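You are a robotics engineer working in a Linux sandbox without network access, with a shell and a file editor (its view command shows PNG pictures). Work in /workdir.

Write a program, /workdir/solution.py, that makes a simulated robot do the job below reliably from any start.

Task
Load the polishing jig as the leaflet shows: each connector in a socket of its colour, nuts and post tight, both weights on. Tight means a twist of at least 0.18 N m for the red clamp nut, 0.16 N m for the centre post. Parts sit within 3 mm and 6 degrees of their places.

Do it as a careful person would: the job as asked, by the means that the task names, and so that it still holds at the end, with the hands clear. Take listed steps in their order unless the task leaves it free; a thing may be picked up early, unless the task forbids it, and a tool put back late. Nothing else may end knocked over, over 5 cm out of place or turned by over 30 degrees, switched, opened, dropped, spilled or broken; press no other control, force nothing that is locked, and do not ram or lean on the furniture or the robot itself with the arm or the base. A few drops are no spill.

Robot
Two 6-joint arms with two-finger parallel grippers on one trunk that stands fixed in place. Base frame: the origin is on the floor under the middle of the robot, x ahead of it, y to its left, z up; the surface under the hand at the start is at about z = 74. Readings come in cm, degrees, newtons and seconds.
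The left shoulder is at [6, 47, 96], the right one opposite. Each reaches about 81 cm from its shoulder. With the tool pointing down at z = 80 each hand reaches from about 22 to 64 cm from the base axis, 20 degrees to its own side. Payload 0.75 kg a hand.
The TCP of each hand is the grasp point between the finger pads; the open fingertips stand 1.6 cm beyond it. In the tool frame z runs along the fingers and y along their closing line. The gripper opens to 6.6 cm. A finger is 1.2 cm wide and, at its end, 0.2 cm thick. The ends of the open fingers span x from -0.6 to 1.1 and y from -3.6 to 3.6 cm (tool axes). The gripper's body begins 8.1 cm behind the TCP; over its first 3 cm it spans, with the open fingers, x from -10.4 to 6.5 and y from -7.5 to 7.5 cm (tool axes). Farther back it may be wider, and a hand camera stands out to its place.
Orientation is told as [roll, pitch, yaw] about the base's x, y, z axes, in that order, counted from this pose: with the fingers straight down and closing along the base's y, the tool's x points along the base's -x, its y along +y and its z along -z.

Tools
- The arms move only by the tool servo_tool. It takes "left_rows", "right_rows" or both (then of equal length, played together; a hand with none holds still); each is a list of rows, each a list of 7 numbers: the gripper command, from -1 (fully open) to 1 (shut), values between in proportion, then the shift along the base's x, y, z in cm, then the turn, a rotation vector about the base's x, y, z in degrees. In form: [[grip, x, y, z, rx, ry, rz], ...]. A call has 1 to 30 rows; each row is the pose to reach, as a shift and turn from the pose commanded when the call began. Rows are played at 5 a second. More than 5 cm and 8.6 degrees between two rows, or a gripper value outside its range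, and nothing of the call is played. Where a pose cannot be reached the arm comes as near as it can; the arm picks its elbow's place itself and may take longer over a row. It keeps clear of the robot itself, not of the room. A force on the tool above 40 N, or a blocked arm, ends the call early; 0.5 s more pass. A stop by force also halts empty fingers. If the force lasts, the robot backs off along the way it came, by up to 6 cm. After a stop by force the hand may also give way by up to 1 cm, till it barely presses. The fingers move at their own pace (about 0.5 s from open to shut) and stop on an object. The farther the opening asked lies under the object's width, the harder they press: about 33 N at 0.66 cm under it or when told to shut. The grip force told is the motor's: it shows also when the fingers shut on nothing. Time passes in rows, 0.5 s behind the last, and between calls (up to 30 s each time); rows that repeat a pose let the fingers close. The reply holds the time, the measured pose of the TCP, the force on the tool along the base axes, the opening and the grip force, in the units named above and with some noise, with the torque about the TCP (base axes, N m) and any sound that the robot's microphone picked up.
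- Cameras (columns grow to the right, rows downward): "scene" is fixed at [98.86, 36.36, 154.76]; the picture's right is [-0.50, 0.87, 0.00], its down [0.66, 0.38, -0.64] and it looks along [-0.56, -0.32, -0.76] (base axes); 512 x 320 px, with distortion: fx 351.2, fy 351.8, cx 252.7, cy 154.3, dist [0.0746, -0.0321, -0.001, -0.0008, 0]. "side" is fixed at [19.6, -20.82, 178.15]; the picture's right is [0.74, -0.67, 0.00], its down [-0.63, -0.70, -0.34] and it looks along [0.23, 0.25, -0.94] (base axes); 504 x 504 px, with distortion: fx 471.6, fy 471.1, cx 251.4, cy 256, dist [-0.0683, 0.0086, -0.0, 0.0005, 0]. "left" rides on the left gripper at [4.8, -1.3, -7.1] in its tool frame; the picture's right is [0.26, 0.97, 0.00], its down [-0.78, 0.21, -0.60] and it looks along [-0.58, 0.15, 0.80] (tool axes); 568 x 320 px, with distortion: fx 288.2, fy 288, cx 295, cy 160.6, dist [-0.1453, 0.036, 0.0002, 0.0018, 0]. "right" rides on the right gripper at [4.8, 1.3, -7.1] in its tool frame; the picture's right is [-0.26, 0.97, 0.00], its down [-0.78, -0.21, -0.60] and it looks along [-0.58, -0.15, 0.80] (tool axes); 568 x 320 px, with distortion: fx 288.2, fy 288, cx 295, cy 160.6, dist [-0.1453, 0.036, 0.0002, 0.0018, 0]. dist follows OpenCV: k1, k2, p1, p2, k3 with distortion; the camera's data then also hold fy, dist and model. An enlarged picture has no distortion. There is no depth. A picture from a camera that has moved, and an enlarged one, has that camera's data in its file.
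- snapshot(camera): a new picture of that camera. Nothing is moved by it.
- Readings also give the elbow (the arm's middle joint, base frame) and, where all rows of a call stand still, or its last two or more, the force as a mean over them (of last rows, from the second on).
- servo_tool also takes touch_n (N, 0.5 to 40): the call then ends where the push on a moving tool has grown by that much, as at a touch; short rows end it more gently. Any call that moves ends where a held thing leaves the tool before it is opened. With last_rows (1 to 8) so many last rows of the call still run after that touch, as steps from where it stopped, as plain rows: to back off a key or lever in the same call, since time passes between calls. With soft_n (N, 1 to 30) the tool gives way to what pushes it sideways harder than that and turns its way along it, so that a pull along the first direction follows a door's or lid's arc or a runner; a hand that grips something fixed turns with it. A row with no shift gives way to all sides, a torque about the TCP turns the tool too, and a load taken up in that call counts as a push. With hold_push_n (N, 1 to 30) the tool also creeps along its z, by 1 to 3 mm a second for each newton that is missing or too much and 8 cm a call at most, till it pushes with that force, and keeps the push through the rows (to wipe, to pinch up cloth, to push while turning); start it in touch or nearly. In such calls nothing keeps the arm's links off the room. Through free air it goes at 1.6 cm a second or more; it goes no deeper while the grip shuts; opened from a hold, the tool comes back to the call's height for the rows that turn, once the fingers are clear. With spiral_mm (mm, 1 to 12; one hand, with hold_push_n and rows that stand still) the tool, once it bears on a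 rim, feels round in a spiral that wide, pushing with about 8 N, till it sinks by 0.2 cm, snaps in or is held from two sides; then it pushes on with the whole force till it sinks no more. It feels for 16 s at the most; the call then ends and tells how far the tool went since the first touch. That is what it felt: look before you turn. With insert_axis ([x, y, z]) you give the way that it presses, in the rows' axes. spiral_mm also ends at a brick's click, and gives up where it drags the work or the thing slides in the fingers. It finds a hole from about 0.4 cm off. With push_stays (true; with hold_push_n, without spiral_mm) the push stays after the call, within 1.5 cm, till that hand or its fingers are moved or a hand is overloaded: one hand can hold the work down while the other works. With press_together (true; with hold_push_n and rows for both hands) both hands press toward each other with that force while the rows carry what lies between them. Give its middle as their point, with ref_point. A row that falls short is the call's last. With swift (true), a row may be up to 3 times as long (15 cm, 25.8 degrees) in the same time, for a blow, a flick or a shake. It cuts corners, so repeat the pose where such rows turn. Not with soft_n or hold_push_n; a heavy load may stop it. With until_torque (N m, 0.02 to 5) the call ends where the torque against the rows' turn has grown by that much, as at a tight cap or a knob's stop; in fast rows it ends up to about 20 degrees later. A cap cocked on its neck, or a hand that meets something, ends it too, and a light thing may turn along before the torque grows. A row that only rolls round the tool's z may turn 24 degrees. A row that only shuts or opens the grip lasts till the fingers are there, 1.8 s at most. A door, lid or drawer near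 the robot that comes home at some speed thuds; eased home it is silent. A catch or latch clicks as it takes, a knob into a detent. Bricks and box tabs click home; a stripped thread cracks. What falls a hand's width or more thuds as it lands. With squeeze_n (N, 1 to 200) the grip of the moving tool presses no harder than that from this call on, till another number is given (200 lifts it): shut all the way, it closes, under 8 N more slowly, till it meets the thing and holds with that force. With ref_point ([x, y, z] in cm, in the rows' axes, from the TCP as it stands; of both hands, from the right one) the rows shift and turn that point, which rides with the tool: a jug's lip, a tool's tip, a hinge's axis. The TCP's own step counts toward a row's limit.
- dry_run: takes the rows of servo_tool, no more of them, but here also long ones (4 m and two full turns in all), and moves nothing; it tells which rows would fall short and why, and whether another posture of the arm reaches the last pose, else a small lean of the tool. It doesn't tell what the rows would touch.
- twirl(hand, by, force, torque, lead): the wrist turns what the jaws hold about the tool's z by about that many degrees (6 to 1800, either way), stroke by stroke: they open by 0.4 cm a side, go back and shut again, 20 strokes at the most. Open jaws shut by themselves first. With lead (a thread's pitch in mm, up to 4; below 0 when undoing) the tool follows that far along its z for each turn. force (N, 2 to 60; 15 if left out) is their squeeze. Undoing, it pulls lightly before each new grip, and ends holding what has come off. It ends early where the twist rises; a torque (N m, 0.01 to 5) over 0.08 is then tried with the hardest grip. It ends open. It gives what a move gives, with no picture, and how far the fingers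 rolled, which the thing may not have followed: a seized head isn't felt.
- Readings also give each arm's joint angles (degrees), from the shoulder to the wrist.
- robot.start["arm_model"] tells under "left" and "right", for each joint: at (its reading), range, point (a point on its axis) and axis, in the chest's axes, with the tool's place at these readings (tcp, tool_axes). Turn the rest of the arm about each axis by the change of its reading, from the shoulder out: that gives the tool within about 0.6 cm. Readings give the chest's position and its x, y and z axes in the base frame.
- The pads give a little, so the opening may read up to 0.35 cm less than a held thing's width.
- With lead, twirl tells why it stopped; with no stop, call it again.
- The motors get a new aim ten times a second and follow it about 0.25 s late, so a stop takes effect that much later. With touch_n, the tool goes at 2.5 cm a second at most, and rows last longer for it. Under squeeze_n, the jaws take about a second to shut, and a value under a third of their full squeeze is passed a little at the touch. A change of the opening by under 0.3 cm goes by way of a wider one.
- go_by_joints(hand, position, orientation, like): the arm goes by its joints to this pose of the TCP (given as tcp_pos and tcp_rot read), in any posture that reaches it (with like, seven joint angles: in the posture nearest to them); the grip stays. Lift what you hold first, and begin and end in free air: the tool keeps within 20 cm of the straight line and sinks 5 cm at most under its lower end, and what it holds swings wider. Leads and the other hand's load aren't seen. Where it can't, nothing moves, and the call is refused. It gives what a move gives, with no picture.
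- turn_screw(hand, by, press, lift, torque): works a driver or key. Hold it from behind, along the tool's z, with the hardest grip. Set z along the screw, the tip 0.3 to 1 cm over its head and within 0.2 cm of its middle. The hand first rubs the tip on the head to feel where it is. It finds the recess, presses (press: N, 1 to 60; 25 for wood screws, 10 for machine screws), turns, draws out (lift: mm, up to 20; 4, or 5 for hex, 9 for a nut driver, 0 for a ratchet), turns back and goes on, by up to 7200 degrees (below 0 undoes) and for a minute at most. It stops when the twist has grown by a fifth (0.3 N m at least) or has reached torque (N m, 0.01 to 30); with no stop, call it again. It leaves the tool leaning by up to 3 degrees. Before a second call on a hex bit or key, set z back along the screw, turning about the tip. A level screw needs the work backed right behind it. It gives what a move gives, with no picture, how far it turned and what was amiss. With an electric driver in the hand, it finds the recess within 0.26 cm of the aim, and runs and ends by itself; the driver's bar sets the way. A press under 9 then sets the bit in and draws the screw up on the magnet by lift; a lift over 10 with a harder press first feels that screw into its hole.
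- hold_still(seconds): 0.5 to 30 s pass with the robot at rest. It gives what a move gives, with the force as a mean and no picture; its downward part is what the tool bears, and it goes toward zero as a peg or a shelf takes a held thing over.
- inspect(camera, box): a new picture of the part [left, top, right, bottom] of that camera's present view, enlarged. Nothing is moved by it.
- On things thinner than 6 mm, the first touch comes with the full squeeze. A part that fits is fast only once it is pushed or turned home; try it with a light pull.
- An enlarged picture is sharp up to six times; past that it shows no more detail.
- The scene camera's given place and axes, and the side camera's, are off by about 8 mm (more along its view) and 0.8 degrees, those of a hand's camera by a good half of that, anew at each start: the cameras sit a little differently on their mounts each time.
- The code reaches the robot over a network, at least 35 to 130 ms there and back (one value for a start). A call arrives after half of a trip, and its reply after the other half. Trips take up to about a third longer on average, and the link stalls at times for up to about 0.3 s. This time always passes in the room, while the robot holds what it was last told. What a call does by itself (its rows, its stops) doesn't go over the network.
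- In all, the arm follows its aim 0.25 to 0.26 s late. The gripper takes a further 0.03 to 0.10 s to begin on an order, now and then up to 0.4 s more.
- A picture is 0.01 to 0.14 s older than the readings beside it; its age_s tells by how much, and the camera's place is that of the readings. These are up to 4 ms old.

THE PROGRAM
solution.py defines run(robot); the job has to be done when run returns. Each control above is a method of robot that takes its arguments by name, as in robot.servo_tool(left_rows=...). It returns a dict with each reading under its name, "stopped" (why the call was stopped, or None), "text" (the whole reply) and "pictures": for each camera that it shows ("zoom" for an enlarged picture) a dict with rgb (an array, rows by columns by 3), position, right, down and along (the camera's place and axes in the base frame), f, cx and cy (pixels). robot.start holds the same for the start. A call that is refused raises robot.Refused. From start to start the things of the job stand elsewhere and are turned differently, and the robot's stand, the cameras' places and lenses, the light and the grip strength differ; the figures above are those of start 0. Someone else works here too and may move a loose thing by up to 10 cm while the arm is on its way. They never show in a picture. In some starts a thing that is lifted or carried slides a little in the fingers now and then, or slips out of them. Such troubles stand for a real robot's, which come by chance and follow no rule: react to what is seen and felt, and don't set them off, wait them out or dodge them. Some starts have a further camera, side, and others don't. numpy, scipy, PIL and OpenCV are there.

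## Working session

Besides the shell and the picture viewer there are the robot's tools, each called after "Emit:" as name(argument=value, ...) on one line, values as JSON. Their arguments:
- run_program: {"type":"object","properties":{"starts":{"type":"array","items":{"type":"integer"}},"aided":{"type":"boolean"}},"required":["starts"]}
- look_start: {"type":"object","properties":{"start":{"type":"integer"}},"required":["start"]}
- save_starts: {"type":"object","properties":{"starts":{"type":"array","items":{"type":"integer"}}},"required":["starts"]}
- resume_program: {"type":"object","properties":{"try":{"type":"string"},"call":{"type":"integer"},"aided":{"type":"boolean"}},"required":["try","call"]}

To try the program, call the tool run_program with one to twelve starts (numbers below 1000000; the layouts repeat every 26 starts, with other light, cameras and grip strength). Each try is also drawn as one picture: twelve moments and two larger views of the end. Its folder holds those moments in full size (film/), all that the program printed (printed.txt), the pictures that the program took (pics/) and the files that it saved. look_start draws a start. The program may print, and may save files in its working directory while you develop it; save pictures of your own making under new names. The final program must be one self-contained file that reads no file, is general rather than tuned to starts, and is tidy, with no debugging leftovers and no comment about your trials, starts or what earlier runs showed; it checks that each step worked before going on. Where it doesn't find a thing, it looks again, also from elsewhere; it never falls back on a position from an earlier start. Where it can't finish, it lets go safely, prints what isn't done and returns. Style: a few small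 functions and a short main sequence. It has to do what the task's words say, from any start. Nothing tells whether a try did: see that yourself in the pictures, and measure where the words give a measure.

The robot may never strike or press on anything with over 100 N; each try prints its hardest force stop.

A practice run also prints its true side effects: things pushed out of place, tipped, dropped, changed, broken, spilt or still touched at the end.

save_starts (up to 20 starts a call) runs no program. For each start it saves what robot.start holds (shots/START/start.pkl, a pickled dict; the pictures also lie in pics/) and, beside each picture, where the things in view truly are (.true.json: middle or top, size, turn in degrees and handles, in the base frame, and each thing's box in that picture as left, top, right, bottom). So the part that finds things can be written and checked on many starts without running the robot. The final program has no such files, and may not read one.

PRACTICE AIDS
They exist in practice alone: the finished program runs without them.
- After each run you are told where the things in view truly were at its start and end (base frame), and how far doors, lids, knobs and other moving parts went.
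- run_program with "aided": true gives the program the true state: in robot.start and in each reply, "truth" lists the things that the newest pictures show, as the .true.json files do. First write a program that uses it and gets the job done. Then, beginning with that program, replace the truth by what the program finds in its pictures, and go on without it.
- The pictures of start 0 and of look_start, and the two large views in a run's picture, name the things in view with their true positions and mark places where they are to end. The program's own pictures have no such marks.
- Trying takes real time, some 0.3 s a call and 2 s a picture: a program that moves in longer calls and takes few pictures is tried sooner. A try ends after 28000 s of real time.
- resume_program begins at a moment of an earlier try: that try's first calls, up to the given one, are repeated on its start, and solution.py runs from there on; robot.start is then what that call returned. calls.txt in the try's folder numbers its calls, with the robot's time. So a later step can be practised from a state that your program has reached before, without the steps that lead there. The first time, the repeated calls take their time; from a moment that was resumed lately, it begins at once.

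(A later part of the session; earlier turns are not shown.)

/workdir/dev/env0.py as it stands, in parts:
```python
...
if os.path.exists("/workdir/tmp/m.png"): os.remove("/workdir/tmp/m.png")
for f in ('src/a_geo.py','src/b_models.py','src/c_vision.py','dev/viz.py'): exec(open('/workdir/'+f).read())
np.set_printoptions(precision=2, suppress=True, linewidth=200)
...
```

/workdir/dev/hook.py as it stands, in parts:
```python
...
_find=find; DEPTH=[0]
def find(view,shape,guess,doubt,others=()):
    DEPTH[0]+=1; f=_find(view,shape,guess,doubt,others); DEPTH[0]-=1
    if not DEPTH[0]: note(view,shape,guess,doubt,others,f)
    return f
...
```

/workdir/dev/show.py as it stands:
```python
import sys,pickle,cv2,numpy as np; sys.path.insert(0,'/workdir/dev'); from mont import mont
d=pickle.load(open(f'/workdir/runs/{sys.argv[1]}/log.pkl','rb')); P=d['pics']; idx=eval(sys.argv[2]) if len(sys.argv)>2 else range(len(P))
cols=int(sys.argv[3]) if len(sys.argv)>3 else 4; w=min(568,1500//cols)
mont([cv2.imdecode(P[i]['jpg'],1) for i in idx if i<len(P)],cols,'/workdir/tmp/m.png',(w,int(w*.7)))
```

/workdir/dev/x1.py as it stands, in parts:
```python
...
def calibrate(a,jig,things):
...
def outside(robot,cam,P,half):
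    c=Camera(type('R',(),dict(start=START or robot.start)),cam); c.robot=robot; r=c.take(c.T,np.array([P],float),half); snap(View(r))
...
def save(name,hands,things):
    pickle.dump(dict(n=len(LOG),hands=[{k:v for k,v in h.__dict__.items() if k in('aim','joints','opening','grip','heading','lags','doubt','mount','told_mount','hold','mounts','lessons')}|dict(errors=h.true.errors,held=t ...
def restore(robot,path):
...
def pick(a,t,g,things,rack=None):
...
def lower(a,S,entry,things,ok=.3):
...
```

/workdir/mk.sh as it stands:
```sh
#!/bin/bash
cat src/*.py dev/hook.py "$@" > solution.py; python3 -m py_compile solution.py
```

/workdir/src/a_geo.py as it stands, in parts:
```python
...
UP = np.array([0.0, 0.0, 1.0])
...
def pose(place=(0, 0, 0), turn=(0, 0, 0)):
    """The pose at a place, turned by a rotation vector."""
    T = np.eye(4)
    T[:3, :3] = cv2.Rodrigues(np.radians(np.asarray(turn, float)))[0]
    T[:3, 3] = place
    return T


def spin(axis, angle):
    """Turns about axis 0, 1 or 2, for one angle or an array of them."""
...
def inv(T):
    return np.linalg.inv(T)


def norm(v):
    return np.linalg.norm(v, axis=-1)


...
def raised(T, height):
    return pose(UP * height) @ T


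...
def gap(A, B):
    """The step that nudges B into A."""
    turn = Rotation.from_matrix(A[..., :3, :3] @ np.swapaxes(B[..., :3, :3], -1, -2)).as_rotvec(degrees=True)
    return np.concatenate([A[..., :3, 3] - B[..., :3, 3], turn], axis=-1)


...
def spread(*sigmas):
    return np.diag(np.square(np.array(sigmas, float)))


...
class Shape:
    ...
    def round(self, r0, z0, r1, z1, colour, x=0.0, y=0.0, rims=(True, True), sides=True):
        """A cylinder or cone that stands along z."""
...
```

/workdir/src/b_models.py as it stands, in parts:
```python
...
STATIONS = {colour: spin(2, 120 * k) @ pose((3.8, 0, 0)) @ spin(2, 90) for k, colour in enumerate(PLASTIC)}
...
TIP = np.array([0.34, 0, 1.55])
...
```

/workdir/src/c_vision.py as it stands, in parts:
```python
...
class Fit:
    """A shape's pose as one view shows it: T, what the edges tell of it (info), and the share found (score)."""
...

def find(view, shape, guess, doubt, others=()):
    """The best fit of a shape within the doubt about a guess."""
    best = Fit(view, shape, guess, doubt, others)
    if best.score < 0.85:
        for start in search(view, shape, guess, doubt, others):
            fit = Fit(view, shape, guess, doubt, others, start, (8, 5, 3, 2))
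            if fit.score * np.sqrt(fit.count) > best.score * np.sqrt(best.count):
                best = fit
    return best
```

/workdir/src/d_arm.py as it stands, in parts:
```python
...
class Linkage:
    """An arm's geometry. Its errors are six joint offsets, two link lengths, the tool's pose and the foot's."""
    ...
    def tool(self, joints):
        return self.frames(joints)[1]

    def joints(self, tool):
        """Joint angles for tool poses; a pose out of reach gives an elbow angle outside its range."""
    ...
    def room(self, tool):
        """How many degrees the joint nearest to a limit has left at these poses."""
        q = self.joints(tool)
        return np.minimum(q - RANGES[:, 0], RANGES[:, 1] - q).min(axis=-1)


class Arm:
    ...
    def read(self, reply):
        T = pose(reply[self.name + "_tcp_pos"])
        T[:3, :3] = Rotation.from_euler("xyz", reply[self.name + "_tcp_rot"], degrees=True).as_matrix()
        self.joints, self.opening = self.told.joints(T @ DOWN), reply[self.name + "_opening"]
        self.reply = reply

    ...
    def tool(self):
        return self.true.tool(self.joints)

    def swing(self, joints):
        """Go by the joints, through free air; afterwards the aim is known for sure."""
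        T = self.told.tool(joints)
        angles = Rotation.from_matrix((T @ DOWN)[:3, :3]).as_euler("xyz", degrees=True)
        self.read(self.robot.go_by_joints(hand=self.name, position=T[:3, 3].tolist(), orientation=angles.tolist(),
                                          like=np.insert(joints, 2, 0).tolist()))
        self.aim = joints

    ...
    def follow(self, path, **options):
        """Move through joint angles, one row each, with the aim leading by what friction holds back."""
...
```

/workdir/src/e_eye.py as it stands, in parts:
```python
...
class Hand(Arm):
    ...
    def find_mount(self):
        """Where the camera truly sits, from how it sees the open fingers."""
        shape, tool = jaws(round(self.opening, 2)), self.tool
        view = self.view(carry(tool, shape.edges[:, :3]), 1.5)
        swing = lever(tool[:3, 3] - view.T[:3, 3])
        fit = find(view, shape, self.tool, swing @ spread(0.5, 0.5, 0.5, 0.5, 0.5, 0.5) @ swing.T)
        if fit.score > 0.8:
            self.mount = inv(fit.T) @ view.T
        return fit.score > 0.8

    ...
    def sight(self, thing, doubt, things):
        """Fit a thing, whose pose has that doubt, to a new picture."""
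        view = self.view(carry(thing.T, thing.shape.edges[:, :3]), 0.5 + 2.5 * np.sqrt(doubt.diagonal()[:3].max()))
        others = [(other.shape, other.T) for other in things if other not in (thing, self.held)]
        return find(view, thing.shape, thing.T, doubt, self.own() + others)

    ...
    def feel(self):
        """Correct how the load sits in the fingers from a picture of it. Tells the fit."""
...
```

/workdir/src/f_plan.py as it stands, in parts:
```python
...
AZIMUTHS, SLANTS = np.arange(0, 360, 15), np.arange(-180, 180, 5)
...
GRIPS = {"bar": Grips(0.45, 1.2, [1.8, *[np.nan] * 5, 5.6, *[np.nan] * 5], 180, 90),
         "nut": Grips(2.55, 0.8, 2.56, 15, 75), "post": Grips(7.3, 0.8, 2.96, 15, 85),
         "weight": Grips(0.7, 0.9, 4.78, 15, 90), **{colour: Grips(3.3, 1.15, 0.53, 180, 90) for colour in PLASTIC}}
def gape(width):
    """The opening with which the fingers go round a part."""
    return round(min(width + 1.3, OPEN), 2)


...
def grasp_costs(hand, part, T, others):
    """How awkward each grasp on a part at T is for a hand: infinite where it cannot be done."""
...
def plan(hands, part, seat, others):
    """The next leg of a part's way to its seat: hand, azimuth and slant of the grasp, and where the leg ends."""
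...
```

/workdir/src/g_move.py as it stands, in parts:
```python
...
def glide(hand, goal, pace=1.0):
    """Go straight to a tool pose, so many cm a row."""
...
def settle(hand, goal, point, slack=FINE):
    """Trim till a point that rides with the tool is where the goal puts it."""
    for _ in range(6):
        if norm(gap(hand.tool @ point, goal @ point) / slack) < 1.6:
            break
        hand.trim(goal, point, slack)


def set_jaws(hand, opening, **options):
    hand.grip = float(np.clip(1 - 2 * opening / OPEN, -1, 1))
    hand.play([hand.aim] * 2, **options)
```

```bash
cd /workdir && python3 - <<'E'
import re
s=open('src/c_vision.py').read()
s=s.replace('''def find(view, shape, guess, doubt, others=()):
    """The best fit of a shape within the doubt about a guess."""
    best = Fit(view, shape, guess, doubt, others)
    if best.score < 0.85:''','''def find(view, shape, guess, doubt, others=(), enough=0.85):
    """The best fit of a shape within the doubt about a guess."""
    best = Fit(view, shape, guess, doubt, others)
    if best.score < enough:''')
open('src/c_vision.py','w').write(s)
s=open('src/e_eye.py').read()
s=s.replace("fit = find(view, shape, self.tool, swing @ spread(0.5, 0.5, 0.5, 0.5, 0.5, 0.5) @ swing.T)","fit = find(view, shape, self.tool, swing @ spread(0.5, 0.5, 0.6, 0.5, 0.5, 0.5) @ swing.T, enough=1)")
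open('src/e_eye.py','w').write(s)
s=open('dev/hook.py').read()
s=s.replace("def find(view,shape,guess,doubt,others=()):","def find(view,shape,guess,doubt,others=(),**k):").replace("f=_find(view,shape,guess,doubt,others);","f=_find(view,shape,guess,doubt,others,**k);")
open('dev/hook.py','w').write(s)
E
cat > dev/e12.py <<'E'
def tq(a): return np.array(a.reply[a.name+'_torque'])
def run1(robot):
    hands,things=restore(robot,'/workdir/runs/019_start0/state_bars.pkl'); jig=things[0]
    R=hands[1]; R.lessons=[]; R.true=Linkage(1); R.doubt=spread(*Linkage.SIGMAS); R.mount=R.told_mount
    for t in things:
        if t.kind=='bar': t.T=t.T
    calibrate(R,jig,things)
    p=next(t for t in things if t.kind=='nut' and abs(t.T[0,3]-43)<2); S=raised(jig.T@STATIONS['teal'],3.26)
    a,g,E=plan(hands,p,S,[t for t in things if t is not p]); print('nut',a.name,AZIMUTHS[g[0]],SLANTS[g[1]],E[:3,3])
    pick(a,p,g,things)
    lower(a,E,.64,things,ok=.7); outside(robot,'scene',S[:3,3]+UP*1.5,3); a.feel()
    save('nut',hands,things)
    for h in hands:
        c=grasp_costs(h,p,S,[t for t in things if t is not p])
        for k in range(len(SLANTS)):
            if np.isfinite(c[:,k]).any(): print(h.name,SLANTS[k],' '.join('  . ' if not np.isfinite(x) else f'{x:4.1f}' for x in c[:,k]))
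E
./mk.sh dev/x1.py dev/e12.py
```

```text
(no output)
```

Emit:
resume_program(try="019_start0", call=328, aided=true)

```text
start 0: the program ran to its end; ended at 554 s after 47 calls; force stops 0; side effects: jig nut is still touched; picture: runs/021_start0/film.png
truly, at the start (base frame, cm): blue stub connector middle [44.1, 27.7, 76.9], turned -92.0 degrees; blue stub connector middle [48.0, 24.0, 76.9], turned -92.0 degrees; clamp bar middle [26.8, 18.7, 74.4], turned -125.0 degrees; beige stub connector middle [44.0, 24.1, 76.9], turned -92.0 degrees; beige stub connector middle [48.2, 31.2, 76.9], turned -92.0 degrees; clamp bar middle [62.1, 34.4, 74.4], turned -115.0 degrees; teal stub connector middle [44.2, 31.3, 76.9], turned -92.0 degrees; teal stub connector middle [48.1, 27.6, 76.9], turned -92.0 degrees; clamp bar middle [59.2, 19.3, 74.4], turned 163.0 degrees; ring weight middle [61.5, -21.2, 74.7], turned -85.0 degrees; ring weight middle [53.3, -37.1, 74.7], turned 66.0 degrees; red clamp nut middle [61.9, -4.7, 75.4], turned 28.0 degrees; red clamp nut middle [43.1, -34.7, 75.4], turned -76.0 degrees; red clamp nut middle [55.7, -9.3, 75.4], turned -154.0 degrees; centre post middle [34.7, -21.3, 79.8], turned -75.0 degrees; connector rack middle [46.1, 27.7, 74.7], turned -92.0 degrees
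truly, at the end (base frame, cm): blue stub connector middle [54.9, 0.1, 78.5], turned 90.0 degrees; blue stub connector middle [54.9, 3.9, 78.5], turned -90.0 degrees; clamp bar middle [54.9, 1.9, 79.1], turned -91.0 degrees; beige stub connector middle [50.8, 6.3, 78.5], turned 30.0 degrees; beige stub connector middle [47.5, 4.4, 78.5], turned 30.0 degrees; clamp bar middle [49.2, 5.3, 79.1], turned -150.0 degrees; teal stub connector middle [47.5, -0.3, 78.5], turned -30.0 degrees; teal stub connector middle [50.8, -2.3, 78.5], turned -30.0 degrees; clamp bar middle [49.1, -1.4, 79.1], turned 150.0 degrees; ring weight middle [61.5, -21.2, 74.7], turned -85.0 degrees; ring weight middle [53.3, -37.1, 74.7], turned 66.0 degrees; red clamp nut middle [61.9, -4.7, 75.4], turned 28.0 degrees; red clamp nut middle [49.1, -1.3, 81.4], turned -166.0 degrees; red clamp nut middle [55.7, -9.3, 75.4], turned -154.0 degrees; centre post middle [34.7, -21.3, 79.8], turned -75.0 degrees; jig plate middle [51.0, 2.0, 77.5], turned -90.0 degrees
.1  2.9   .    .   4.1  2.6  2.7   .    . 
right -40   .    .    .    .    .    .    .    .    .    .    .    .    .   2.8  2.0  1.9  2.3   .    .   3.5  2.3  2.6   .    . 
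right -35   .    .    .    .    .    .    .    .    .    .    .    .    .   2.8  1.9  1.8  2.0   .    .   2.9  2.1  2.5   .    . 
right -30   .    .    .    .    .    .    .    .    .    .    .    .    .   3.0  1.9  1.7  2.0   .    .   2.7  2.1  2.5   .    . 
right -25   .    .    .    .    .    .    .    .    .    .    .    .    .    .   1.9  1.7  2.0   .    .   2.9  2.3  2.8   .    . 
right -20   .    .    .    .    .    .    .    .    .    .    .    .    .    .   2.2  1.8  2.0   .   6.8  3.3  2.5   .    .    . 
right -15   .    .    .    .    .    .    .    .    .    .    .    .    .    .    .   2.3  2.2   .    .   3.6   .    .    .    . 
right 15   .    .    .   1.4  1.3  3.7  3.6  2.9   .    .    .    .    .    .    .    .    .    .    .    .    .    .    .    . 
right 20   .    .   1.2  0.8  0.8  2.4  3.9  2.5  1.8   .    .    .    .    .    .    .    .    .    .    .    .    .    .    . 
right 25   .    .   0.9  0.7  0.8  2.3   .   1.9  1.4  2.9   .    .    .    .    .    .    .    .    .    .    .    .    .    . 
right 30   .   1.8  0.8  0.7  0.9  2.0   .   1.7  1.2  1.8   .    .    .    .    .    .    .    .    .    .    .    .    .    . 
right 35   .   1.7  0.9  0.8  1.0  1.8   .   1.9  1.1  1.7   .    .    .    .    .    .    .    .    .    .    .    .    .    . 
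right 40   .   1.7  1.0  0.9  1.3  2.5   .   2.5  1.3  1.7   .    .    .    .    .    .    .    .    .    .    .    .    .    . 
right 45   .   1.9  1.2  1.1  1.9   .    .   3.1  1.6  1.8   .    .    .    .    .    .    .    .    .    .    .    .    .    . 
right 50   .   2.1  1.4  1.3  2.4   .   5.4  3.2  1.7  2.0   .    .    .    .    .    .    .    .    .    .    .    .    .    . 
right 55   .   2.5  1.6  1.5  2.6   .   4.7  4.4  1.8  2.3   .    .    .    .    .    .    .    .    .    .    .    .    .    . 
right 60   .   3.0  1.9  1.8  2.6   .   4.2  4.7  2.1  2.8   .    .    .    .    .    .    .    .    .    .    .    .    .    . 
right 65   .   3.4  2.2  2.1  2.7   .   3.9  4.3  2.5  3.3   .    .    .    .    .    .    .    .    .    .    .    .    .    . 
right 70   .   4.2  2.6  2.5  3.9   .   4.5  4.0  3.0  3.9   .    .    .    .    .    .    .    .    .    .    .    .    .    . 
right 75   .    .   3.0  2.9  5.5   .    .   3.7  3.4  4.7   .    .    .    .    .    .    .    .    .    .    .    .    .    .
```

```bash
cd /workdir && cat runs/021_start0/printed.txt | cut -c1-150; python3 dev/show.py 021_start0 '[9,10,11,12,13,14,15,16]' 4
```

```text
    #0 c1 6.6 1.00/225 [ 0.27 -0.63 -0.84 -0.46  0.46  0.11]
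mount True [ 5.17  1.78 -7.91]
    #1 c3 JIG 0.69/879 [ 0.27 -1.69 -0.24 -3.14  1.08 -2.49]
    #2 c5 JIG 0.92/722 [ 0.05 -0.05  0.14 -0.08 -0.65 -0.16]
    #3 c7 JIG 0.92/673 [-0.09 -0.11  0.14  0.06 -0.12  0.  ]
    #4 c9 JIG 0.88/705 [-0.03  0.04 -0.13 -0.11  0.49  0.03]
    #5 c11 JIG 0.93/580 [ 0.    0.11 -0.03 -0.06  0.13 -0.02]
    #6 c13 JIG 0.86/636 [ 0.15  0.13 -0.02 -0.08  0.06 -0.04]
    #7 c15 JIG 0.85/752 [-0.09 -0.09  0.04  0.03 -0.04 -0.1 ]
    #8 c17 JIG 0.87/703 [-0.05 -0.07  0.06 -0.01  0.02 -0.06]
nut right 180 25 [49.1  -1.29 79.46]
    #9 c22 nut 0.90/280 [ 0.08  0.02  0.2  -0.24 -0.21  0.05]
    #10 c24 nut 0.91/281 [ 0.03 -0.03  0.04 -0.04  0.14 -0.01]
  gripped 2.46 2.56 [0.01 0.01 0.08 0.09 0.1  0.05] [ 0.06 -0.01  0.13  0.11  0.35  0.2 ]
    #11 c32 nut 0.89/259 [0.01 0.02 0.07 0.07 0.11 0.67]
    #12 c35 JIG 0.93/323 [ 0.05  0.02  0.01 -0.06 -0.06 -0.03]
    #13 c37 nut 0.88/259 [-0.02  0.    0.    0.13  0.01 -0.06]
    peck 0 [ 0.03 -0.03  0.7  -0.2   0.25 -0.24]
       [ 0.04  0.03  0.52 -0.11  0.26 -0.01] [ 0.03 -0.12 -0.54  0.08 -0.22 -0.05] [-3.0, -4.4, 5.8]
       [ 0.05  0.05  0.52 -0.11  0.26 -0.11] [-0.01 -0.05 -0.33  0.02 -0.51  0.14] [-9.2, -12.4, 5.5]
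       [ 0.05  0.05  0.52 -0.11  0.26 -0.11] [ 0.01  0.28 -0.5  -0.13 -0.51  0.24] [-8.4, -9.2, 6.6]
    #15 c47 nut 0.89/259 [-0.02  0.   -0.    0.06  0.1  -0.09]
CHECKPOINT nut 47
left -70   .    .    .    .    .    .    .   8.0  6.9  4.2   .    .   4.0  3.9  4.4   .    .    .    .    .    .    .    .    . 
left -65   .    .    .    .    .    .    .   4.9  3.8  3.4  4.7   .   3.5  3.0  3.4   .    .    .    .    .    .    .    .    . 
left -60   .    .    .    .    .    .    .   4.7  3.3  3.1   .    .   3.8  2.7  3.0   .    .    .    .    .    .    .    .    . 
left -55   .    .    .    .    .    .    .   4.6  3.1  3.0   .    .   3.8  2.4  2.7  4.7   .    .    .    .    .    .    .    . 
left -50   .    .    .    .    .    .    .   4.6  2.7  2.8   .    .   3.8  2.2  2.5  4.3   .    .    .    .    .    .    .    . 
left -45   .    .    .    .    .    .    .   4.2  2.4  2.4   .    .   3.0  2.0  2.3  4.0   .    .    .    .    .    .    .    . 
left -40   .    .    .    .    .    .    .   3.6  2.2  2.0  2.9   .   2.3  1.9  2.1  4.0   .    .    .    .    .    .    .    . 
left -35   .    .    .    .    .    .    .   3.5  2.2  1.8  2.3   .   1.8  1.8  2.1   .    .    .    .    .    .    .    .    . 
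left -30   .    .    .    .    .    .    .   4.1  2.1  1.7  2.8   .   1.6  1.7  2.1   .    .    .    .    .    .    .    .    . 
left -25   .    .    .    .    .    .    .   5.3  2.2  1.7  3.3   .   1.6  1.7  2.2   .    .    .    .    .    .    .    .    . 
left -20   .    .    .    .    .    .    .    .   2.5  1.8  3.8   .   1.7  1.9   .    .    .    .    .    .    .    .    .    . 
left -15   .    .    .    .    .    .    .    .    .   2.5   .    .   2.1   .    .    .    .    .    .    .    .    .    .    . 
left 15  1.5   .    .    .    .    .    .    .    .    .    .    .    .    .    .    .    .    .    .    .    .    .   1.3  1.2
left 20  0.7  1.0   .    .    .    .    .    .    .    .    .    .    .    .    .    .    .    .    .    .   1.7  0.9  0.7  0.6
left 25  0.6  0.7  1.4   .    .    .    .    .    .    .    .    .    .    .    .    .    .    .    .    .   1.2  0.7  0.6  0.5
left 30  0.6  0.7  1.1   .    .    .    .    .    .    .    .    .    .    .    .    .    .    .    .   3.0  1.1  0.7  0.6  0.6
left 35  0.8  0.8  1.1   .    .    .    .    .    .    .    .    .    .    .    .    .    .    .    .   2.5  1.2  0.8  0.9  1.0
left 40  1.3  0.9  1.1  3.0   .    .    .    .    .    .    .    .    .    .    .    .    .    .    .   2.6  1.2  1.0  1.8  2.3
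left 45  2.1  1.0  1.3  2.9   .    .    .    .    .    .    .    .    .    .    .    .    .    .    .   3.2  1.4  1.3   .    . 
left 50  2.8  1.3  1.5  3.2   .    .    .    .    .    .    .    .    .    .    .    .    .    .    .   3.6  1.6  1.8   .    . 
left 55  2.9  1.5  1.7  3.6   .    .    .    .    .    .    .    .    .    .    .    .    .    .    .   3.7  1.9  1.9   .    . 
left 60  2.8  1.7  2.0  4.2   .    .    .    .    .    .    .    .    .    .    .    .    .    .    .   5.5  2.3  2.1   .    . 
left 65  2.5  2.0  2.4   .    .    .    .    .    .    .    .    .    .    .    .    .    .    .    .    .   3.2  2.2  3.4   . 
left 70  2.5  2.4  2.8   .    .    .    .    .    .    .    .    .    .    .    .    .    .    .    .    .   4.2  2.7   .    . 
left 75  3.3  2.8  3.3   .    .    .    .    .    .    .    .    .    .    .    .    .    .    .    .    .   5.5   .    .    . 
right -70   .    .    .    .    .    .    .    .    .    .    .    .    .   6.0  4.2  3.9  4.9   .   7.3  6.2  6.3   .    .    . 
right -65   .    .    .    .    .    .    .    .    .    .    .    .    .   4.6  3.2  3.3  3.8   .   5.2  5.2  3.6  5.0   .    . 
right -60   .    .    .    .    .    .    .    .    .    .    .    .    .   4.0  2.9  2.9  3.7   .   5.4  5.6  3.1  3.8   .    . 
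right -55   .    .    .    .    .    .    .    .    .    .    .    .    .   3.5  2.6  2.6  3.7   .   6.0  5.4  2.8  3.4   .    . 
right -50   .    .    .    .    .    .    .    .    .    .    .    .    .   3.2  2.4  2.3  3.4   .   6.7  4.2  2.7  3.0   .    . 
right -45   .    .    .    .    .    .    .    .    .    .    .    .    .   3.0  2.2  2.1  2.9   .    .   4.1  2.6  2.7   .    . 
right -40   .    .    .    .    .    .    .    .    .    .    .    .    .   2.8  2.0  1.9  2.3   .    .   3.5  2.3  2.6   .    . 
right -35   .    .    .    .    .    .    .    .    .    .    .    .    .   2.8  1.9  1.8  2.0   .    .   2.9  2.1  2.5   .    . 
right -30   .    .    .    .    .    .    .    .    .    .    .    .    .   3.0  1.9  1.7  2.0   .    .   2.7  2.1  2.5   .    . 
right -25   .    .    .    .    .    .    .    .    .    .    .    .    .    .   1.9  1.7  2.0   .    .   2.9  2.3  2.8   .    . 
right -20   .    .    .    .    .    .    .    .    .    .    .    .    .    .   2.2  1.8  2.0   .   6.8  3.3  2.5   .    .    . 
right -15   .    .    .    .    .    .    .    .    .    .    .    .    .    .    .   2.3  2.2   .    .   3.6   .    .    .    . 
right 15   .    .    .   1.4  1.3  3.7  3.6  2.9   .    .    .    .    .    .    .    .    .    .    .    .    .    .    .    . 
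right 20   .    .   1.2  0.8  0.8  2.4  3.9  2.5  1.8   .    .    .    .    .    .    .    .    .    .    .    .    .    .    . 
right 25   .    .   0.9  0.7  0.8  2.3   .   1.9  1.4  2.9   .    .    .    .    .    .    .    .    .    .    .    .    .    . 
right 30   .   1.8  0.8  0.7  0.9  2.0   .   1.7  1.2  1.8   .    .    .    .    .    .    .    .    .    .    .    .    .    . 
right 35   .   1.7  0.9  0.8  1.0  1.8   .   1.9  1.1  1.7   .    .    .    .    .    .    .    .    .    .    .    .    .    . 
right 40   .   1.7  1.0  0.9  1.3  2.5   .   2.5  1.3  1.7   .    .    .    .    .    .    .    .    .    .    .    .    .    . 
right 45   .   1.9  1.2  1.1  1.9   .    .   3.1  1.6  1.8   .    .    .    .    .    .    .    .    .    .    .    .    .    . 
right 50   .   2.1  1.4  1.3  2.4   .   5.4  3.2  1.7  2.0   .    .    .    .    .    .    .    .    .    .    .    .    .    . 
right 55   .   2.5  1.6  1.5  2.6   .   4.7  4.4  1.8  2.3   .    .    .    .    .    .    .    .    .    .    .    .    .    . 
right 60   .   3.0  1.9  1.8  2.6   .   4.2  4.7  2.1  2.8   .    .    .    .    .    .    .    .    .    .    .    .    .    . 
right 65   .   3.4  2.2  2.1  2.7   .   3.9  4.3  2.5  3.3   .    .    .    .    .    .    .    .    .    .    .    .    .    . 
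right 70   .   4.2  2.6  2.5  3.9   .   4.5  4.0  3.0  3.9   .    .    .    .    .    .    .    .    .    .    .    .    .    . 
right 75   .    .   3.0  2.9  5.5   .    .   3.7  3.4  4.7   .    .    .    .    .    .    .    .    .    .    .    .    .    . 
```

View /workdir/tmp/m.png

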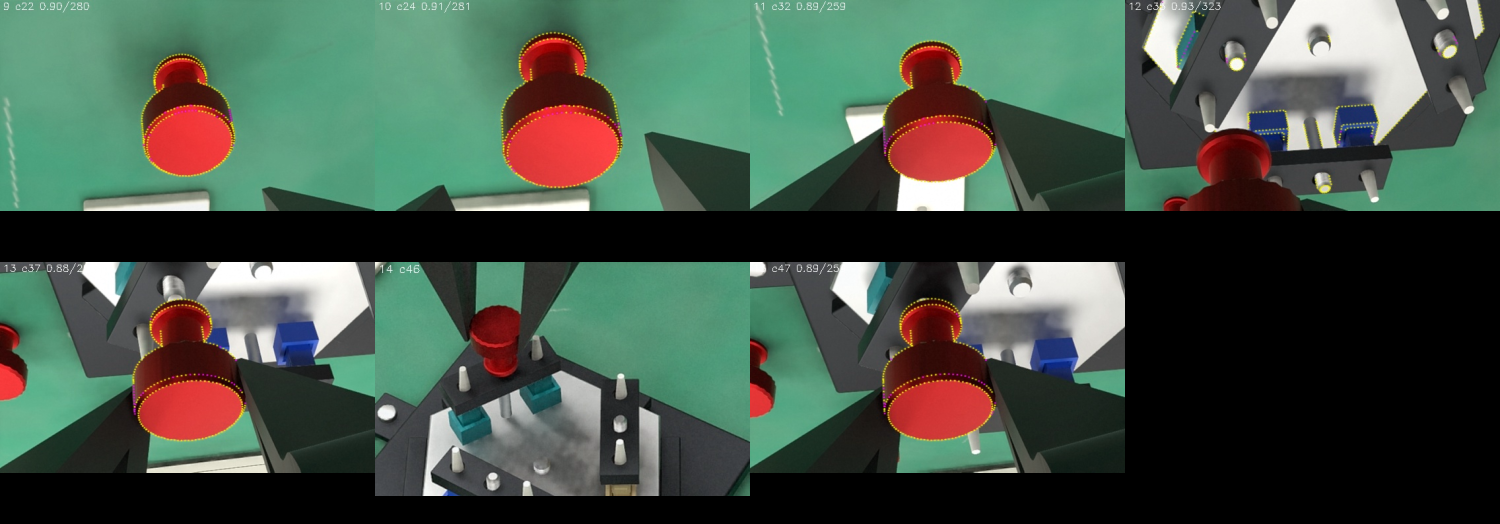

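```bash
cd /workdir && cat > dev/e13.py <<'E'
def tq(a): return np.array(a.reply[a.name+'_torque'])
def ff(a): return np.array(a.reply[a.name+'_ft_force'])
def run1(robot):
    hands,things=restore(robot,'/workdir/runs/021_start0/state_nut.pkl'); jig=things[0]; L,a=hands; p=a.held
    S=raised(jig.T@STATIONS['teal'],3.26); N=a.tool@a.hold
    base=inv(pose(N[:3,3]))@a.tool
    az0=np.degrees(np.arctan2(a.tool[1,2],a.tool[0,2])); print('az',az0)
    C=pose(N[:3,3]); G=spin(2,-az0)@base
    at=lambda az,dz=0: raised(C@spin(2,az)@G,dz)
    def turn(a0,a1,dz,rep=True):
        o=''
        for b0,b1 in zip(np.linspace(a0,a1,4),np.linspace(a0,a1,4)[1:]):
            r=a.follow(a.true.joints(np.array([at(x,dz) for x in np.linspace(b0,b1,5)[1:]])))
            e=gap(a.tool@inv(G),C@spin(2,b1))
            if rep: print('   ',round(b1),r,e,'tq',tq(a),'F',ff(a),'lag',a.aim-a.joints,a.opening)
    turn(az0,20,-.1); print(a.reply['text'])
    dz=0
    for k in range(8):
        set_jaws(a,gape(2.56)); a.held=None
        turn(20,78,dz,False); settle(a,at(78,dz),pose(TIP))
        f=a.sight(p,spread(.05,.05,.2,.5,.5,1),things); print('stroke',k,gap(f.T,S)); dz=f.T[2,3]-N[2,3]; p.T=f.T
        set_jaws(a,0); turn(78,20,dz-.03)
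    save('s8',hands,things)
E
./mk.sh dev/x1.py dev/e13.py
```

```text
(no output)
```

Emit:
resume_program(try="021_start0", call=375, aided=true)

```text
start 0: the program ran to its end; ended at 664 s after 90 calls; force stops 0; side effects: jig nut is still touched; picture: runs/022_start0/film.png
truly, at the start (base frame, cm): blue stub connector middle [44.1, 27.7, 76.9], turned -92.0 degrees; blue stub connector middle [48.0, 24.0, 76.9], turned -92.0 degrees; clamp bar middle [26.8, 18.7, 74.4], turned -125.0 degrees; beige stub connector middle [44.0, 24.1, 76.9], turned -92.0 degrees; beige stub connector middle [48.2, 31.2, 76.9], turned -92.0 degrees; clamp bar middle [62.1, 34.4, 74.4], turned -115.0 degrees; teal stub connector middle [44.2, 31.3, 76.9], turned -92.0 degrees; teal stub connector middle [48.1, 27.6, 76.9], turned -92.0 degrees; clamp bar middle [59.2, 19.3, 74.4], turned 163.0 degrees; ring weight middle [61.5, -21.2, 74.7], turned -85.0 degrees; ring weight middle [53.3, -37.1, 74.7], turned 66.0 degrees; red clamp nut middle [61.9, -4.7, 75.4], turned 28.0 degrees; red clamp nut middle [43.1, -34.7, 75.4], turned -76.0 degrees; red clamp nut middle [55.7, -9.3, 75.4], turned -154.0 degrees; centre post middle [34.7, -21.3, 79.8], turned -75.0 degrees; connector rack middle [46.1, 27.7, 74.7], turned -92.0 degrees
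truly, at the end (base frame, cm): blue stub connector middle [54.8, 0.0, 78.5], turned 90.0 degrees; blue stub connector middle [54.8, 3.8, 78.5], turned -90.0 degrees; clamp bar middle [54.8, 1.9, 79.1], turned -91.0 degrees; beige stub connector middle [50.7, 6.3, 78.5], turned 30.0 degrees; beige stub connector middle [47.4, 4.3, 78.5], turned 31.0 degrees; clamp bar middle [49.1, 5.2, 79.1], turned -149.0 degrees; teal stub connector middle [47.4, -0.4, 78.5], turned -30.0 degrees; teal stub connector middle [50.7, -2.3, 78.5], turned -30.0 degrees; clamp bar middle [49.0, -1.4, 79.1], turned 150.0 degrees; ring weight middle [61.5, -21.2, 74.7], turned -85.0 degrees; ring weight middle [53.3, -37.1, 74.7], turned 66.0 degrees; red clamp nut middle [61.9, -4.7, 75.4], turned 28.0 degrees; red clamp nut middle [49.1, -1.3, 81.3], turned 90.0 degrees; red clamp nut middle [55.7, -9.3, 75.4], turned -154.0 degrees; centre post middle [34.7, -21.3, 79.8], turned -75.0 degrees; jig plate middle [51.0, 2.0, 77.5], turned -90.0 degrees
.  4.1 0. ] lag [ 0.22 -2.86  0.11 -0.29 -0.71  0.46] 2.43
    39 None [-0.03  0.03  0.11  0.13  0.08  0.04] tq [-0.08 -0.07  0.02] F [-0.7 -0.3 -9.3] lag [ 0.17 -2.74 -0.9  -0.3  -0.15  0.28] 2.43
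    20 None [-0.04 -0.02  0.13  0.16 -0.    0.09] tq [ 0.15 -0.07  0.06] F [-8.  -9.5  2.3] lag [ 0.18 -0.02 -1.26 -0.23  0.14  0.28] 2.43
    #4 c57 nut 0.84/286 [-0.02 -0.02 -0.02 -0.01  0.03 -0.  ]
stroke 4 [  -0.09    0.06    0.45   -0.22   -0.28 -135.19]
    59 None [0.02 0.05 0.13 0.16 0.01 0.22] tq [-0.03  0.09  0.02] F [5.9 5.4 0.9] lag [ 0.21 -2.84  0.12 -0.35 -0.55  0.49] 2.46
    39 None [ 0.02 -0.01  0.16  0.19  0.09  0.45] tq [ 0.04 -0.24  0.07] F [ -1.7  -2.2 -11.8] lag [ 0.32 -2.68 -0.89 -0.69 -0.11  1.04] 2.46
    20 None [ 0.06 -0.03  0.13 -0.02 -0.08  0.41] tq [0.04 0.   0.03] F [-6.4 -9.4  1.1] lag [ 0.24 -0.17 -0.92 -0.24 -0.01  0.75] 2.46
    #5 c66 nut 0.89/284 [ 0.04 -0.06 -0.01 -0.   -0.09  0.  ]
stroke 5 [  -0.05   -0.01    0.44   -0.12   -0.32 -135.19]
    59 None [ 0.02 -0.01 -0.05  0.15 -0.02  0.5 ] tq [-0.01 -0.03  0.05] F [ 4.5  4.3 -2.1] lag [ 0.28 -2.87 -0.15 -0.54 -0.29  0.99] 2.43
    39 None [-0.05  0.01 -0.03  0.06  0.14  0.23] tq [ 0.1  -0.18  0.02] F [ 0.9 -0.1 -8.8] lag [ 0.2  -2.86 -0.89 -0.43 -0.08  0.57] 2.43
    20 None [-0.01 -0.03 -0.01  0.01  0.15  0.15] tq [ 0.12 -0.01  0.1 ] F [ -8.1 -10.8   1.5] lag [ 0.23 -0.28 -0.9  -0.36 -0.1   0.52] 2.43
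    #6 c77 nut 0.89/283 [-0.01  0.03 -0.05  0.03  0.11 -0.  ]
stroke 6 [  -0.05    0.02    0.39   -0.24   -0.24 -135.19]
    59 None [-0.08 -0.02 -0.06 -0.1   0.16  0.61] tq [-0.21  0.01  0.05] F [4.  3.2 1.5] lag [ 0.21 -2.89  0.06 -0.42 -0.78  0.92] 2.43
    39 None [-0.09 -0.05 -0.05 -0.07  0.17  0.29] tq [ 0.03 -0.07  0.04] F [-2.4 -2.9 -3.9] lag [ 0.19 -2.74 -1.   -0.37 -0.16  0.63] 2.43
    20 None [-0.05  0.01 -0.05  0.02  0.16  0.06] tq [0.03 0.08 0.06] F [-11.4 -13.    3.6] lag [ 0.16 -0.31 -0.83 -0.31 -0.15  0.36] 2.46
    #7 c86 nut 0.85/286 [ 0.01  0.05  0.03  0.04  0.05 -0.  ]
stroke 7 [  -0.05    0.07    0.43   -0.28   -0.16 -135.2 ]
    59 None [ 0.01  0.03  0.02  0.36 -0.21 -0.23] tq [-0.06  0.2   0.  ] F [7.2 6.8 0. ] lag [ 0.14 -2.54 -0.71 -0.17  0.34  0.01] 2.46
    39 None [-0.08 -0.06  0.05  0.05  0.02  0.09] tq [ 0.14 -0.16  0.07] F [ -0.8  -1.1 -13.3] lag [ 0.16 -2.54 -1.33 -0.2   0.14  0.3 ] 2.46
    20 None [ 0.04 -0.05  0.05  0.19  0.19  0.13] tq [ 0.11 -0.06  0.05] F [ -9.2 -10.4   2.9] lag [ 0.33 -0.19 -0.94 -0.55  0.02  0.65] 2.46
CHECKPOINT s8 90
```

```bash
cd /workdir && tail -3 runs/021_start0/calls.txt; cat runs/022_start0/printed.txt | cut -c1-220
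```

```text
373 553.5 s servo_tool
374 553.6 s inspect
375 553.7 s inspect
az 14.729135560508642
    16 None [-0.06 -0.03 -0.06  0.01  0.35 -0.16] tq [-0.22 -0.04 -0.06] F [3.8 5.7 0.5] lag [-0.07 -2.97  0.14 -0.25 -0.71 -0.03] 2.46
    18 None [-0.07 -0.02 -0.06  0.02  0.44 -0.42] tq [-0.34  0.06 -0.17] F [ 2.   3.3 -0.4] lag [-0.09 -3.05  0.33 -0.25 -0.92 -0.28] 2.46
    20 None [-0.04 -0.02 -0.06  0.05  0.43 -0.78] tq [-0.21  0.05 -0.24] F [4.3 5.6 0.4] lag [-0.11 -3.15  0.52 -0.12 -1.08 -0.71] 2.46
time_s: 558.1
left_tcp_pos: [35.64, 44.02, 100.68]
left_tcp_rot: [0.5, -4.2, 0.3]
left_ft_force: [0.2, -0.2, 0.1]
left_torque: [0.03, 0.03, -0.02]
left_opening: 3.12
left_finger_force: 0.1
left_joint angles: [6.4, -13.2, 0.0, 114.6, -1.0, 74.4, 6.9]
left_elbow: [5.0, 47.1, 126.59]
right_tcp_pos: [49.59, -1.83, 83.32]
right_tcp_rot: [-1.7, -23.1, 16.9]
right_ft_force: [4.3, 5.6, 0.4]
right_torque: [-0.21, 0.05, -0.24]
right_opening: 2.46
right_finger_force: 32.5
right_joint angles: [50.4, 52.5, 0.0, 52.7, -16.6, 57.2, 40.7]
right_elbow: [23.5, -25.91, 109.5]
right joints allow a turn about the tool's z of: [130.0, -210.0]
chest position: [-0.02, 0.01, 96.0]
chest axes: [[1.0, 0.0, 0.0001], [0.0, 1.0, 0.0001], [-0.0001, -0.0001, 1.0]]
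    #0 c12 nut 0.89/283 [-0.05 -0.03  0.01 -0.07 -0.22  0.  ]
stroke 0 [   0.01    0.06    0.53   -0.27   -0.12 -135.2 ]
    59 None [-0.02 -0.03 -0.27 -0.16  0.25  0.03] tq [-0.06  0.25  0.04] F [ 5.8  5.2 -2.5] lag [ 0.18 -3.29  0.16 -0.16 -0.5   0.2 ] 2.43
    39 None [-0.03  0.02 -0.22  0.    0.23  0.13] tq [0.   0.01 0.05] F [ 1.5  0.6 -9.5] lag [ 0.2  -3.19 -0.75 -0.4  -0.03  0.45] 2.43
    20 None [-0.06 -0.07 -0.24 -0.22  0.6  -0.07] tq [0.16 0.09 0.09] F [ -8.5 -11.2   0.5] lag [ 0.26 -0.83 -0.31 -0.6  -0.66  0.51] 2.43
    #1 c22 nut 0.85/286 [-0.05 -0.04 -0.05 -0.01 -0.05  0.  ]
stroke 1 [  -0.03    0.02    0.49   -0.21   -0.16 -135.19]
    59 None [ 0.06  0.04  0.11 -0.05  0.04  0.39] tq [-0.09  0.24  0.08] F [5.2 4.9 0.8] lag [ 0.22 -3.06  0.53 -0.24 -0.92  0.59] 2.46
    39 None [ 0.02 -0.03  0.15  0.18 -0.01  0.12] tq [ 0.04 -0.1   0.06] F [ -0.2  -0.6 -10.2] lag [ 0.26 -2.63 -1.11 -0.35  0.04  0.48] 2.46
    20 None [ 0.11 -0.06  0.13  0.11 -0.13  0.05] tq [ 0.06 -0.02  0.07] F [-7.1 -9.   2.2] lag [ 0.27 -0.17 -1.01 -0.11  0.06  0.32] 2.46
    #2 c31 nut 0.86/286 [ 0.01 -0.01  0.02  0.03 -0.02 -0.  ]
stroke 2 [  -0.03    0.      0.51   -0.18   -0.13 -135.19]
    59 None [ 0.05  0.04  0.11  0.25 -0.04  0.02] tq [-0.12  0.28  0.02] F [5.  4.5 0.4] lag [ 0.22 -2.81 -0.11 -0.32 -0.23  0.32] 2.46
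    39 None [ 0.02  0.01  0.12  0.18 -0.03  0.42] tq [ 0.09 -0.1   0.03] F [ 0.2  0.2 -8.3] lag [ 0.25 -2.72 -1.03 -0.49  0.09  0.84] 2.46
    20 None [ 0.08  0.02  0.13  0.19 -0.13  0.38] tq [0.04 0.02 0.09] F [-7.3 -8.7  1.7] lag [ 0.26 -0.19 -1.03 -0.3   0.25  0.67] 2.46
    #3 c46 nut 0.84/286 [-0.04  0.07 -0.03 -0.11 -0.04  0.  ]
stroke 3 [  -0.07    0.07    0.48   -0.18   -0.28 -135.19]
    59 None [-0.02 -0.01  0.09  0.    0.13  0.22] tq [-0.02  0.09  0.04] F [4.  4.1 0. ] lag [ 0.22 -2.86  0.11 -0.29 -0.71  0.46] 2.43
    39 None [-0.03  0.03  0.11  0.13  0.08  0.04] tq [-0.08 -0.07  0.02] F [-0.7 -0.3 -9.3] lag [ 0.17 -2.74 -0.9  -0.3  -0.15  0.28] 2.43
    20 None [-0.04 -0.02  0.13  0.16 -0.    0.09] tq [ 0.15 -0.07  0.06] F [-8.  -9.5  2.3] lag [ 0.18 -0.02 -1.26 -0.23  0.14  0.28] 2.43
    #4 c57 nut 0.84/286 [-0.02 -0.02 -0.02 -0.01  0.03 -0.  ]
stroke 4 [  -0.09    0.06    0.45   -0.22   -0.28 -135.19]
    59 None [0.02 0.05 0.13 0.16 0.01 0.22] tq [-0.03  0.09  0.02] F [5.9 5.4 0.9] lag [ 0.21 -2.84  0.12 -0.35 -0.55  0.49] 2.46
    39 None [ 0.02 -0.01  0.16  0.19  0.09  0.45] tq [ 0.04 -0.24  0.07] F [ -1.7  -2.2 -11.8] lag [ 0.32 -2.68 -0.89 -0.69 -0.11  1.04] 2.46
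    20 None [ 0.06 -0.03  0.13 -0.02 -0.08  0.41] tq [0.04 0.   0.03] F [-6.4 -9.4  1.1] lag [ 0.24 -0.17 -0.92 -0.24 -0.01  0.75] 2.46
    #5 c66 nut 0.89/284 [ 0.04 -0.06 -0.01 -0.   -0.09  0.  ]
stroke 5 [  -0.05   -0.01    0.44   -0.12   -0.32 -135.19]
    59 None [ 0.02 -0.01 -0.05  0.15 -0.02  0.5 ] tq [-0.01 -0.03  0.05] F [ 4.5  4.3 -2.1] lag [ 0.28 -2.87 -0.15 -0.54 -0.29  0.99] 2.43
    39 None [-0.05  0.01 -0.03  0.06  0.14  0.23] tq [ 0.1  -0.18  0.02] F [ 0.9 -0.1 -8.8] lag [ 0.2  -2.86 -0.89 -0.43 -0.08  0.57] 2.43
    20 None [-0.01 -0.03 -0.01  0.01  0.15  0.15] tq [ 0.12 -0.01  0.1 ] F [ -8.1 -10.8   1.5] lag [ 0.23 -0.28 -0.9  -0.36 -0.1   0.52] 2.43
    #6 c77 nut 0.89/283 [-0.01  0.03 -0.05  0.03  0.11 -0.  ]
stroke 6 [  -0.05    0.02    0.39   -0.24   -0.24 -135.19]
    59 None [-0.08 -0.02 -0.06 -0.1   0.16  0.61] tq [-0.21  0.01  0.05] F [4.  3.2 1.5] lag [ 0.21 -2.89  0.06 -0.42 -0.78  0.92] 2.43
    39 None [-0.09 -0.05 -0.05 -0.07  0.17  0.29] tq [ 0.03 -0.07  0.04] F [-2.4 -2.9 -3.9] lag [ 0.19 -2.74 -1.   -0.37 -0.16  0.63] 2.43
    20 None [-0.05  0.01 -0.05  0.02  0.16  0.06] tq [0.03 0.08 0.06] F [-11.4 -13.    3.6] lag [ 0.16 -0.31 -0.83 -0.31 -0.15  0.36] 2.46
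    #7 c86 nut 0.85/286 [ 0.01  0.05  0.03  0.04  0.05 -0.  ]
stroke 7 [  -0.05    0.07    0.43   -0.28   -0.16 -135.2 ]
    59 None [ 0.01  0.03  0.02  0.36 -0.21 -0.23] tq [-0.06  0.2   0.  ] F [7.2 6.8 0. ] lag [ 0.14 -2.54 -0.71 -0.17  0.34  0.01] 2.46
    39 None [-0.08 -0.06  0.05  0.05  0.02  0.09] tq [ 0.14 -0.16  0.07] F [ -0.8  -1.1 -13.3] lag [ 0.16 -2.54 -1.33 -0.2   0.14  0.3 ] 2.46
    20 None [ 0.04 -0.05  0.05  0.19  0.19  0.13] tq [ 0.11 -0.06  0.05] F [ -9.2 -10.4   2.9] lag [ 0.33 -0.19 -0.94 -0.55  0.02  0.65] 2.46
CHECKPOINT s8 90
```

```bash
cd /workdir && tail -1 runs/022_start0/calls.txt; cat > dev/e14.py <<'E'
def tq(a): return np.array(a.reply[a.name+'_torque'])
def ff(a): return np.array(a.reply[a.name+'_ft_force'])
def run1(robot):
    hands,things=restore(robot,'/workdir/runs/022_start0/state_s8.pkl'); jig=things[0]; L,a=hands
    p=min((t for t in things if t.kind=='nut'),key=lambda t:norm(t.T[:2,3]-[49,-1.3]))
    S=raised(jig.T@STATIONS['teal'],3.26); C=pose(p.T[:3,3]); G=GRIPS['nut'].poses[0,list(SLANTS).index(30)]
    at=lambda az,dz=0: raised(C@spin(2,az)@G,dz)
    print([ (z,round(float(a.true.room(at(z))),1)) for z in range(-30,150,10)])
    A0,A1=105,-5
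    def turn(a0,a1,dz,pace=6,**o):
        return a.follow(a.true.joints(np.array([at(a0+(a1-a0)*s,dz) for s in np.linspace(0,1,int(abs(a1-a0)/pace)+2)[1:]])),**o)
    az=lambda: np.degrees(np.arctan2(a.tool[1,2],a.tool[0,2]))
    set_jaws(a,gape(2.56)); glide(a,at(20,.1)); dz=0
    for k in range(20):
        set_jaws(a,gape(2.56)); turn(az(),A0,dz+.1); settle(a,at(A0,dz+.1),pose(TIP))
        f=a.sight(p,spread(.05,.05,.1,.5,.5,1),things); dz=f.T[2,3]-C[2,3]; p.T=f.T
        if f.T[2,3]-S[2,3]<.08: save('near',hands,things); break
        set_jaws(a,0); r=turn(A0,A1,dz,until_torque=.2); print('stroke',k,gap(f.T,S)[:3],r,round(az()),tq(a),ff(a),a.opening)
    for k in range(6):
        set_jaws(a,0); print('closed',tq(a))
        for b in np.arange(A0,A1,-5):
            r=turn(b,b-5,dz,2); print('  ',b-5,r,f'{az():.1f}',tq(a),a.opening,[l for l in a.reply['text'].split('\n') if 'ound' in l or 'heard' in l])
        set_jaws(a,gape(2.56)); turn(az(),A0,dz+.1); settle(a,at(A0,dz+.1),pose(TIP))
        f=a.sight(p,spread(.05,.05,.1,.5,.5,1),things); dz=f.T[2,3]-C[2,3]; p.T=f.T; print('slow',k,gap(f.T,S)[:3])
E
./mk.sh dev/x1.py dev/e14.py
```

```text
465 663.6 s servo_tool
```

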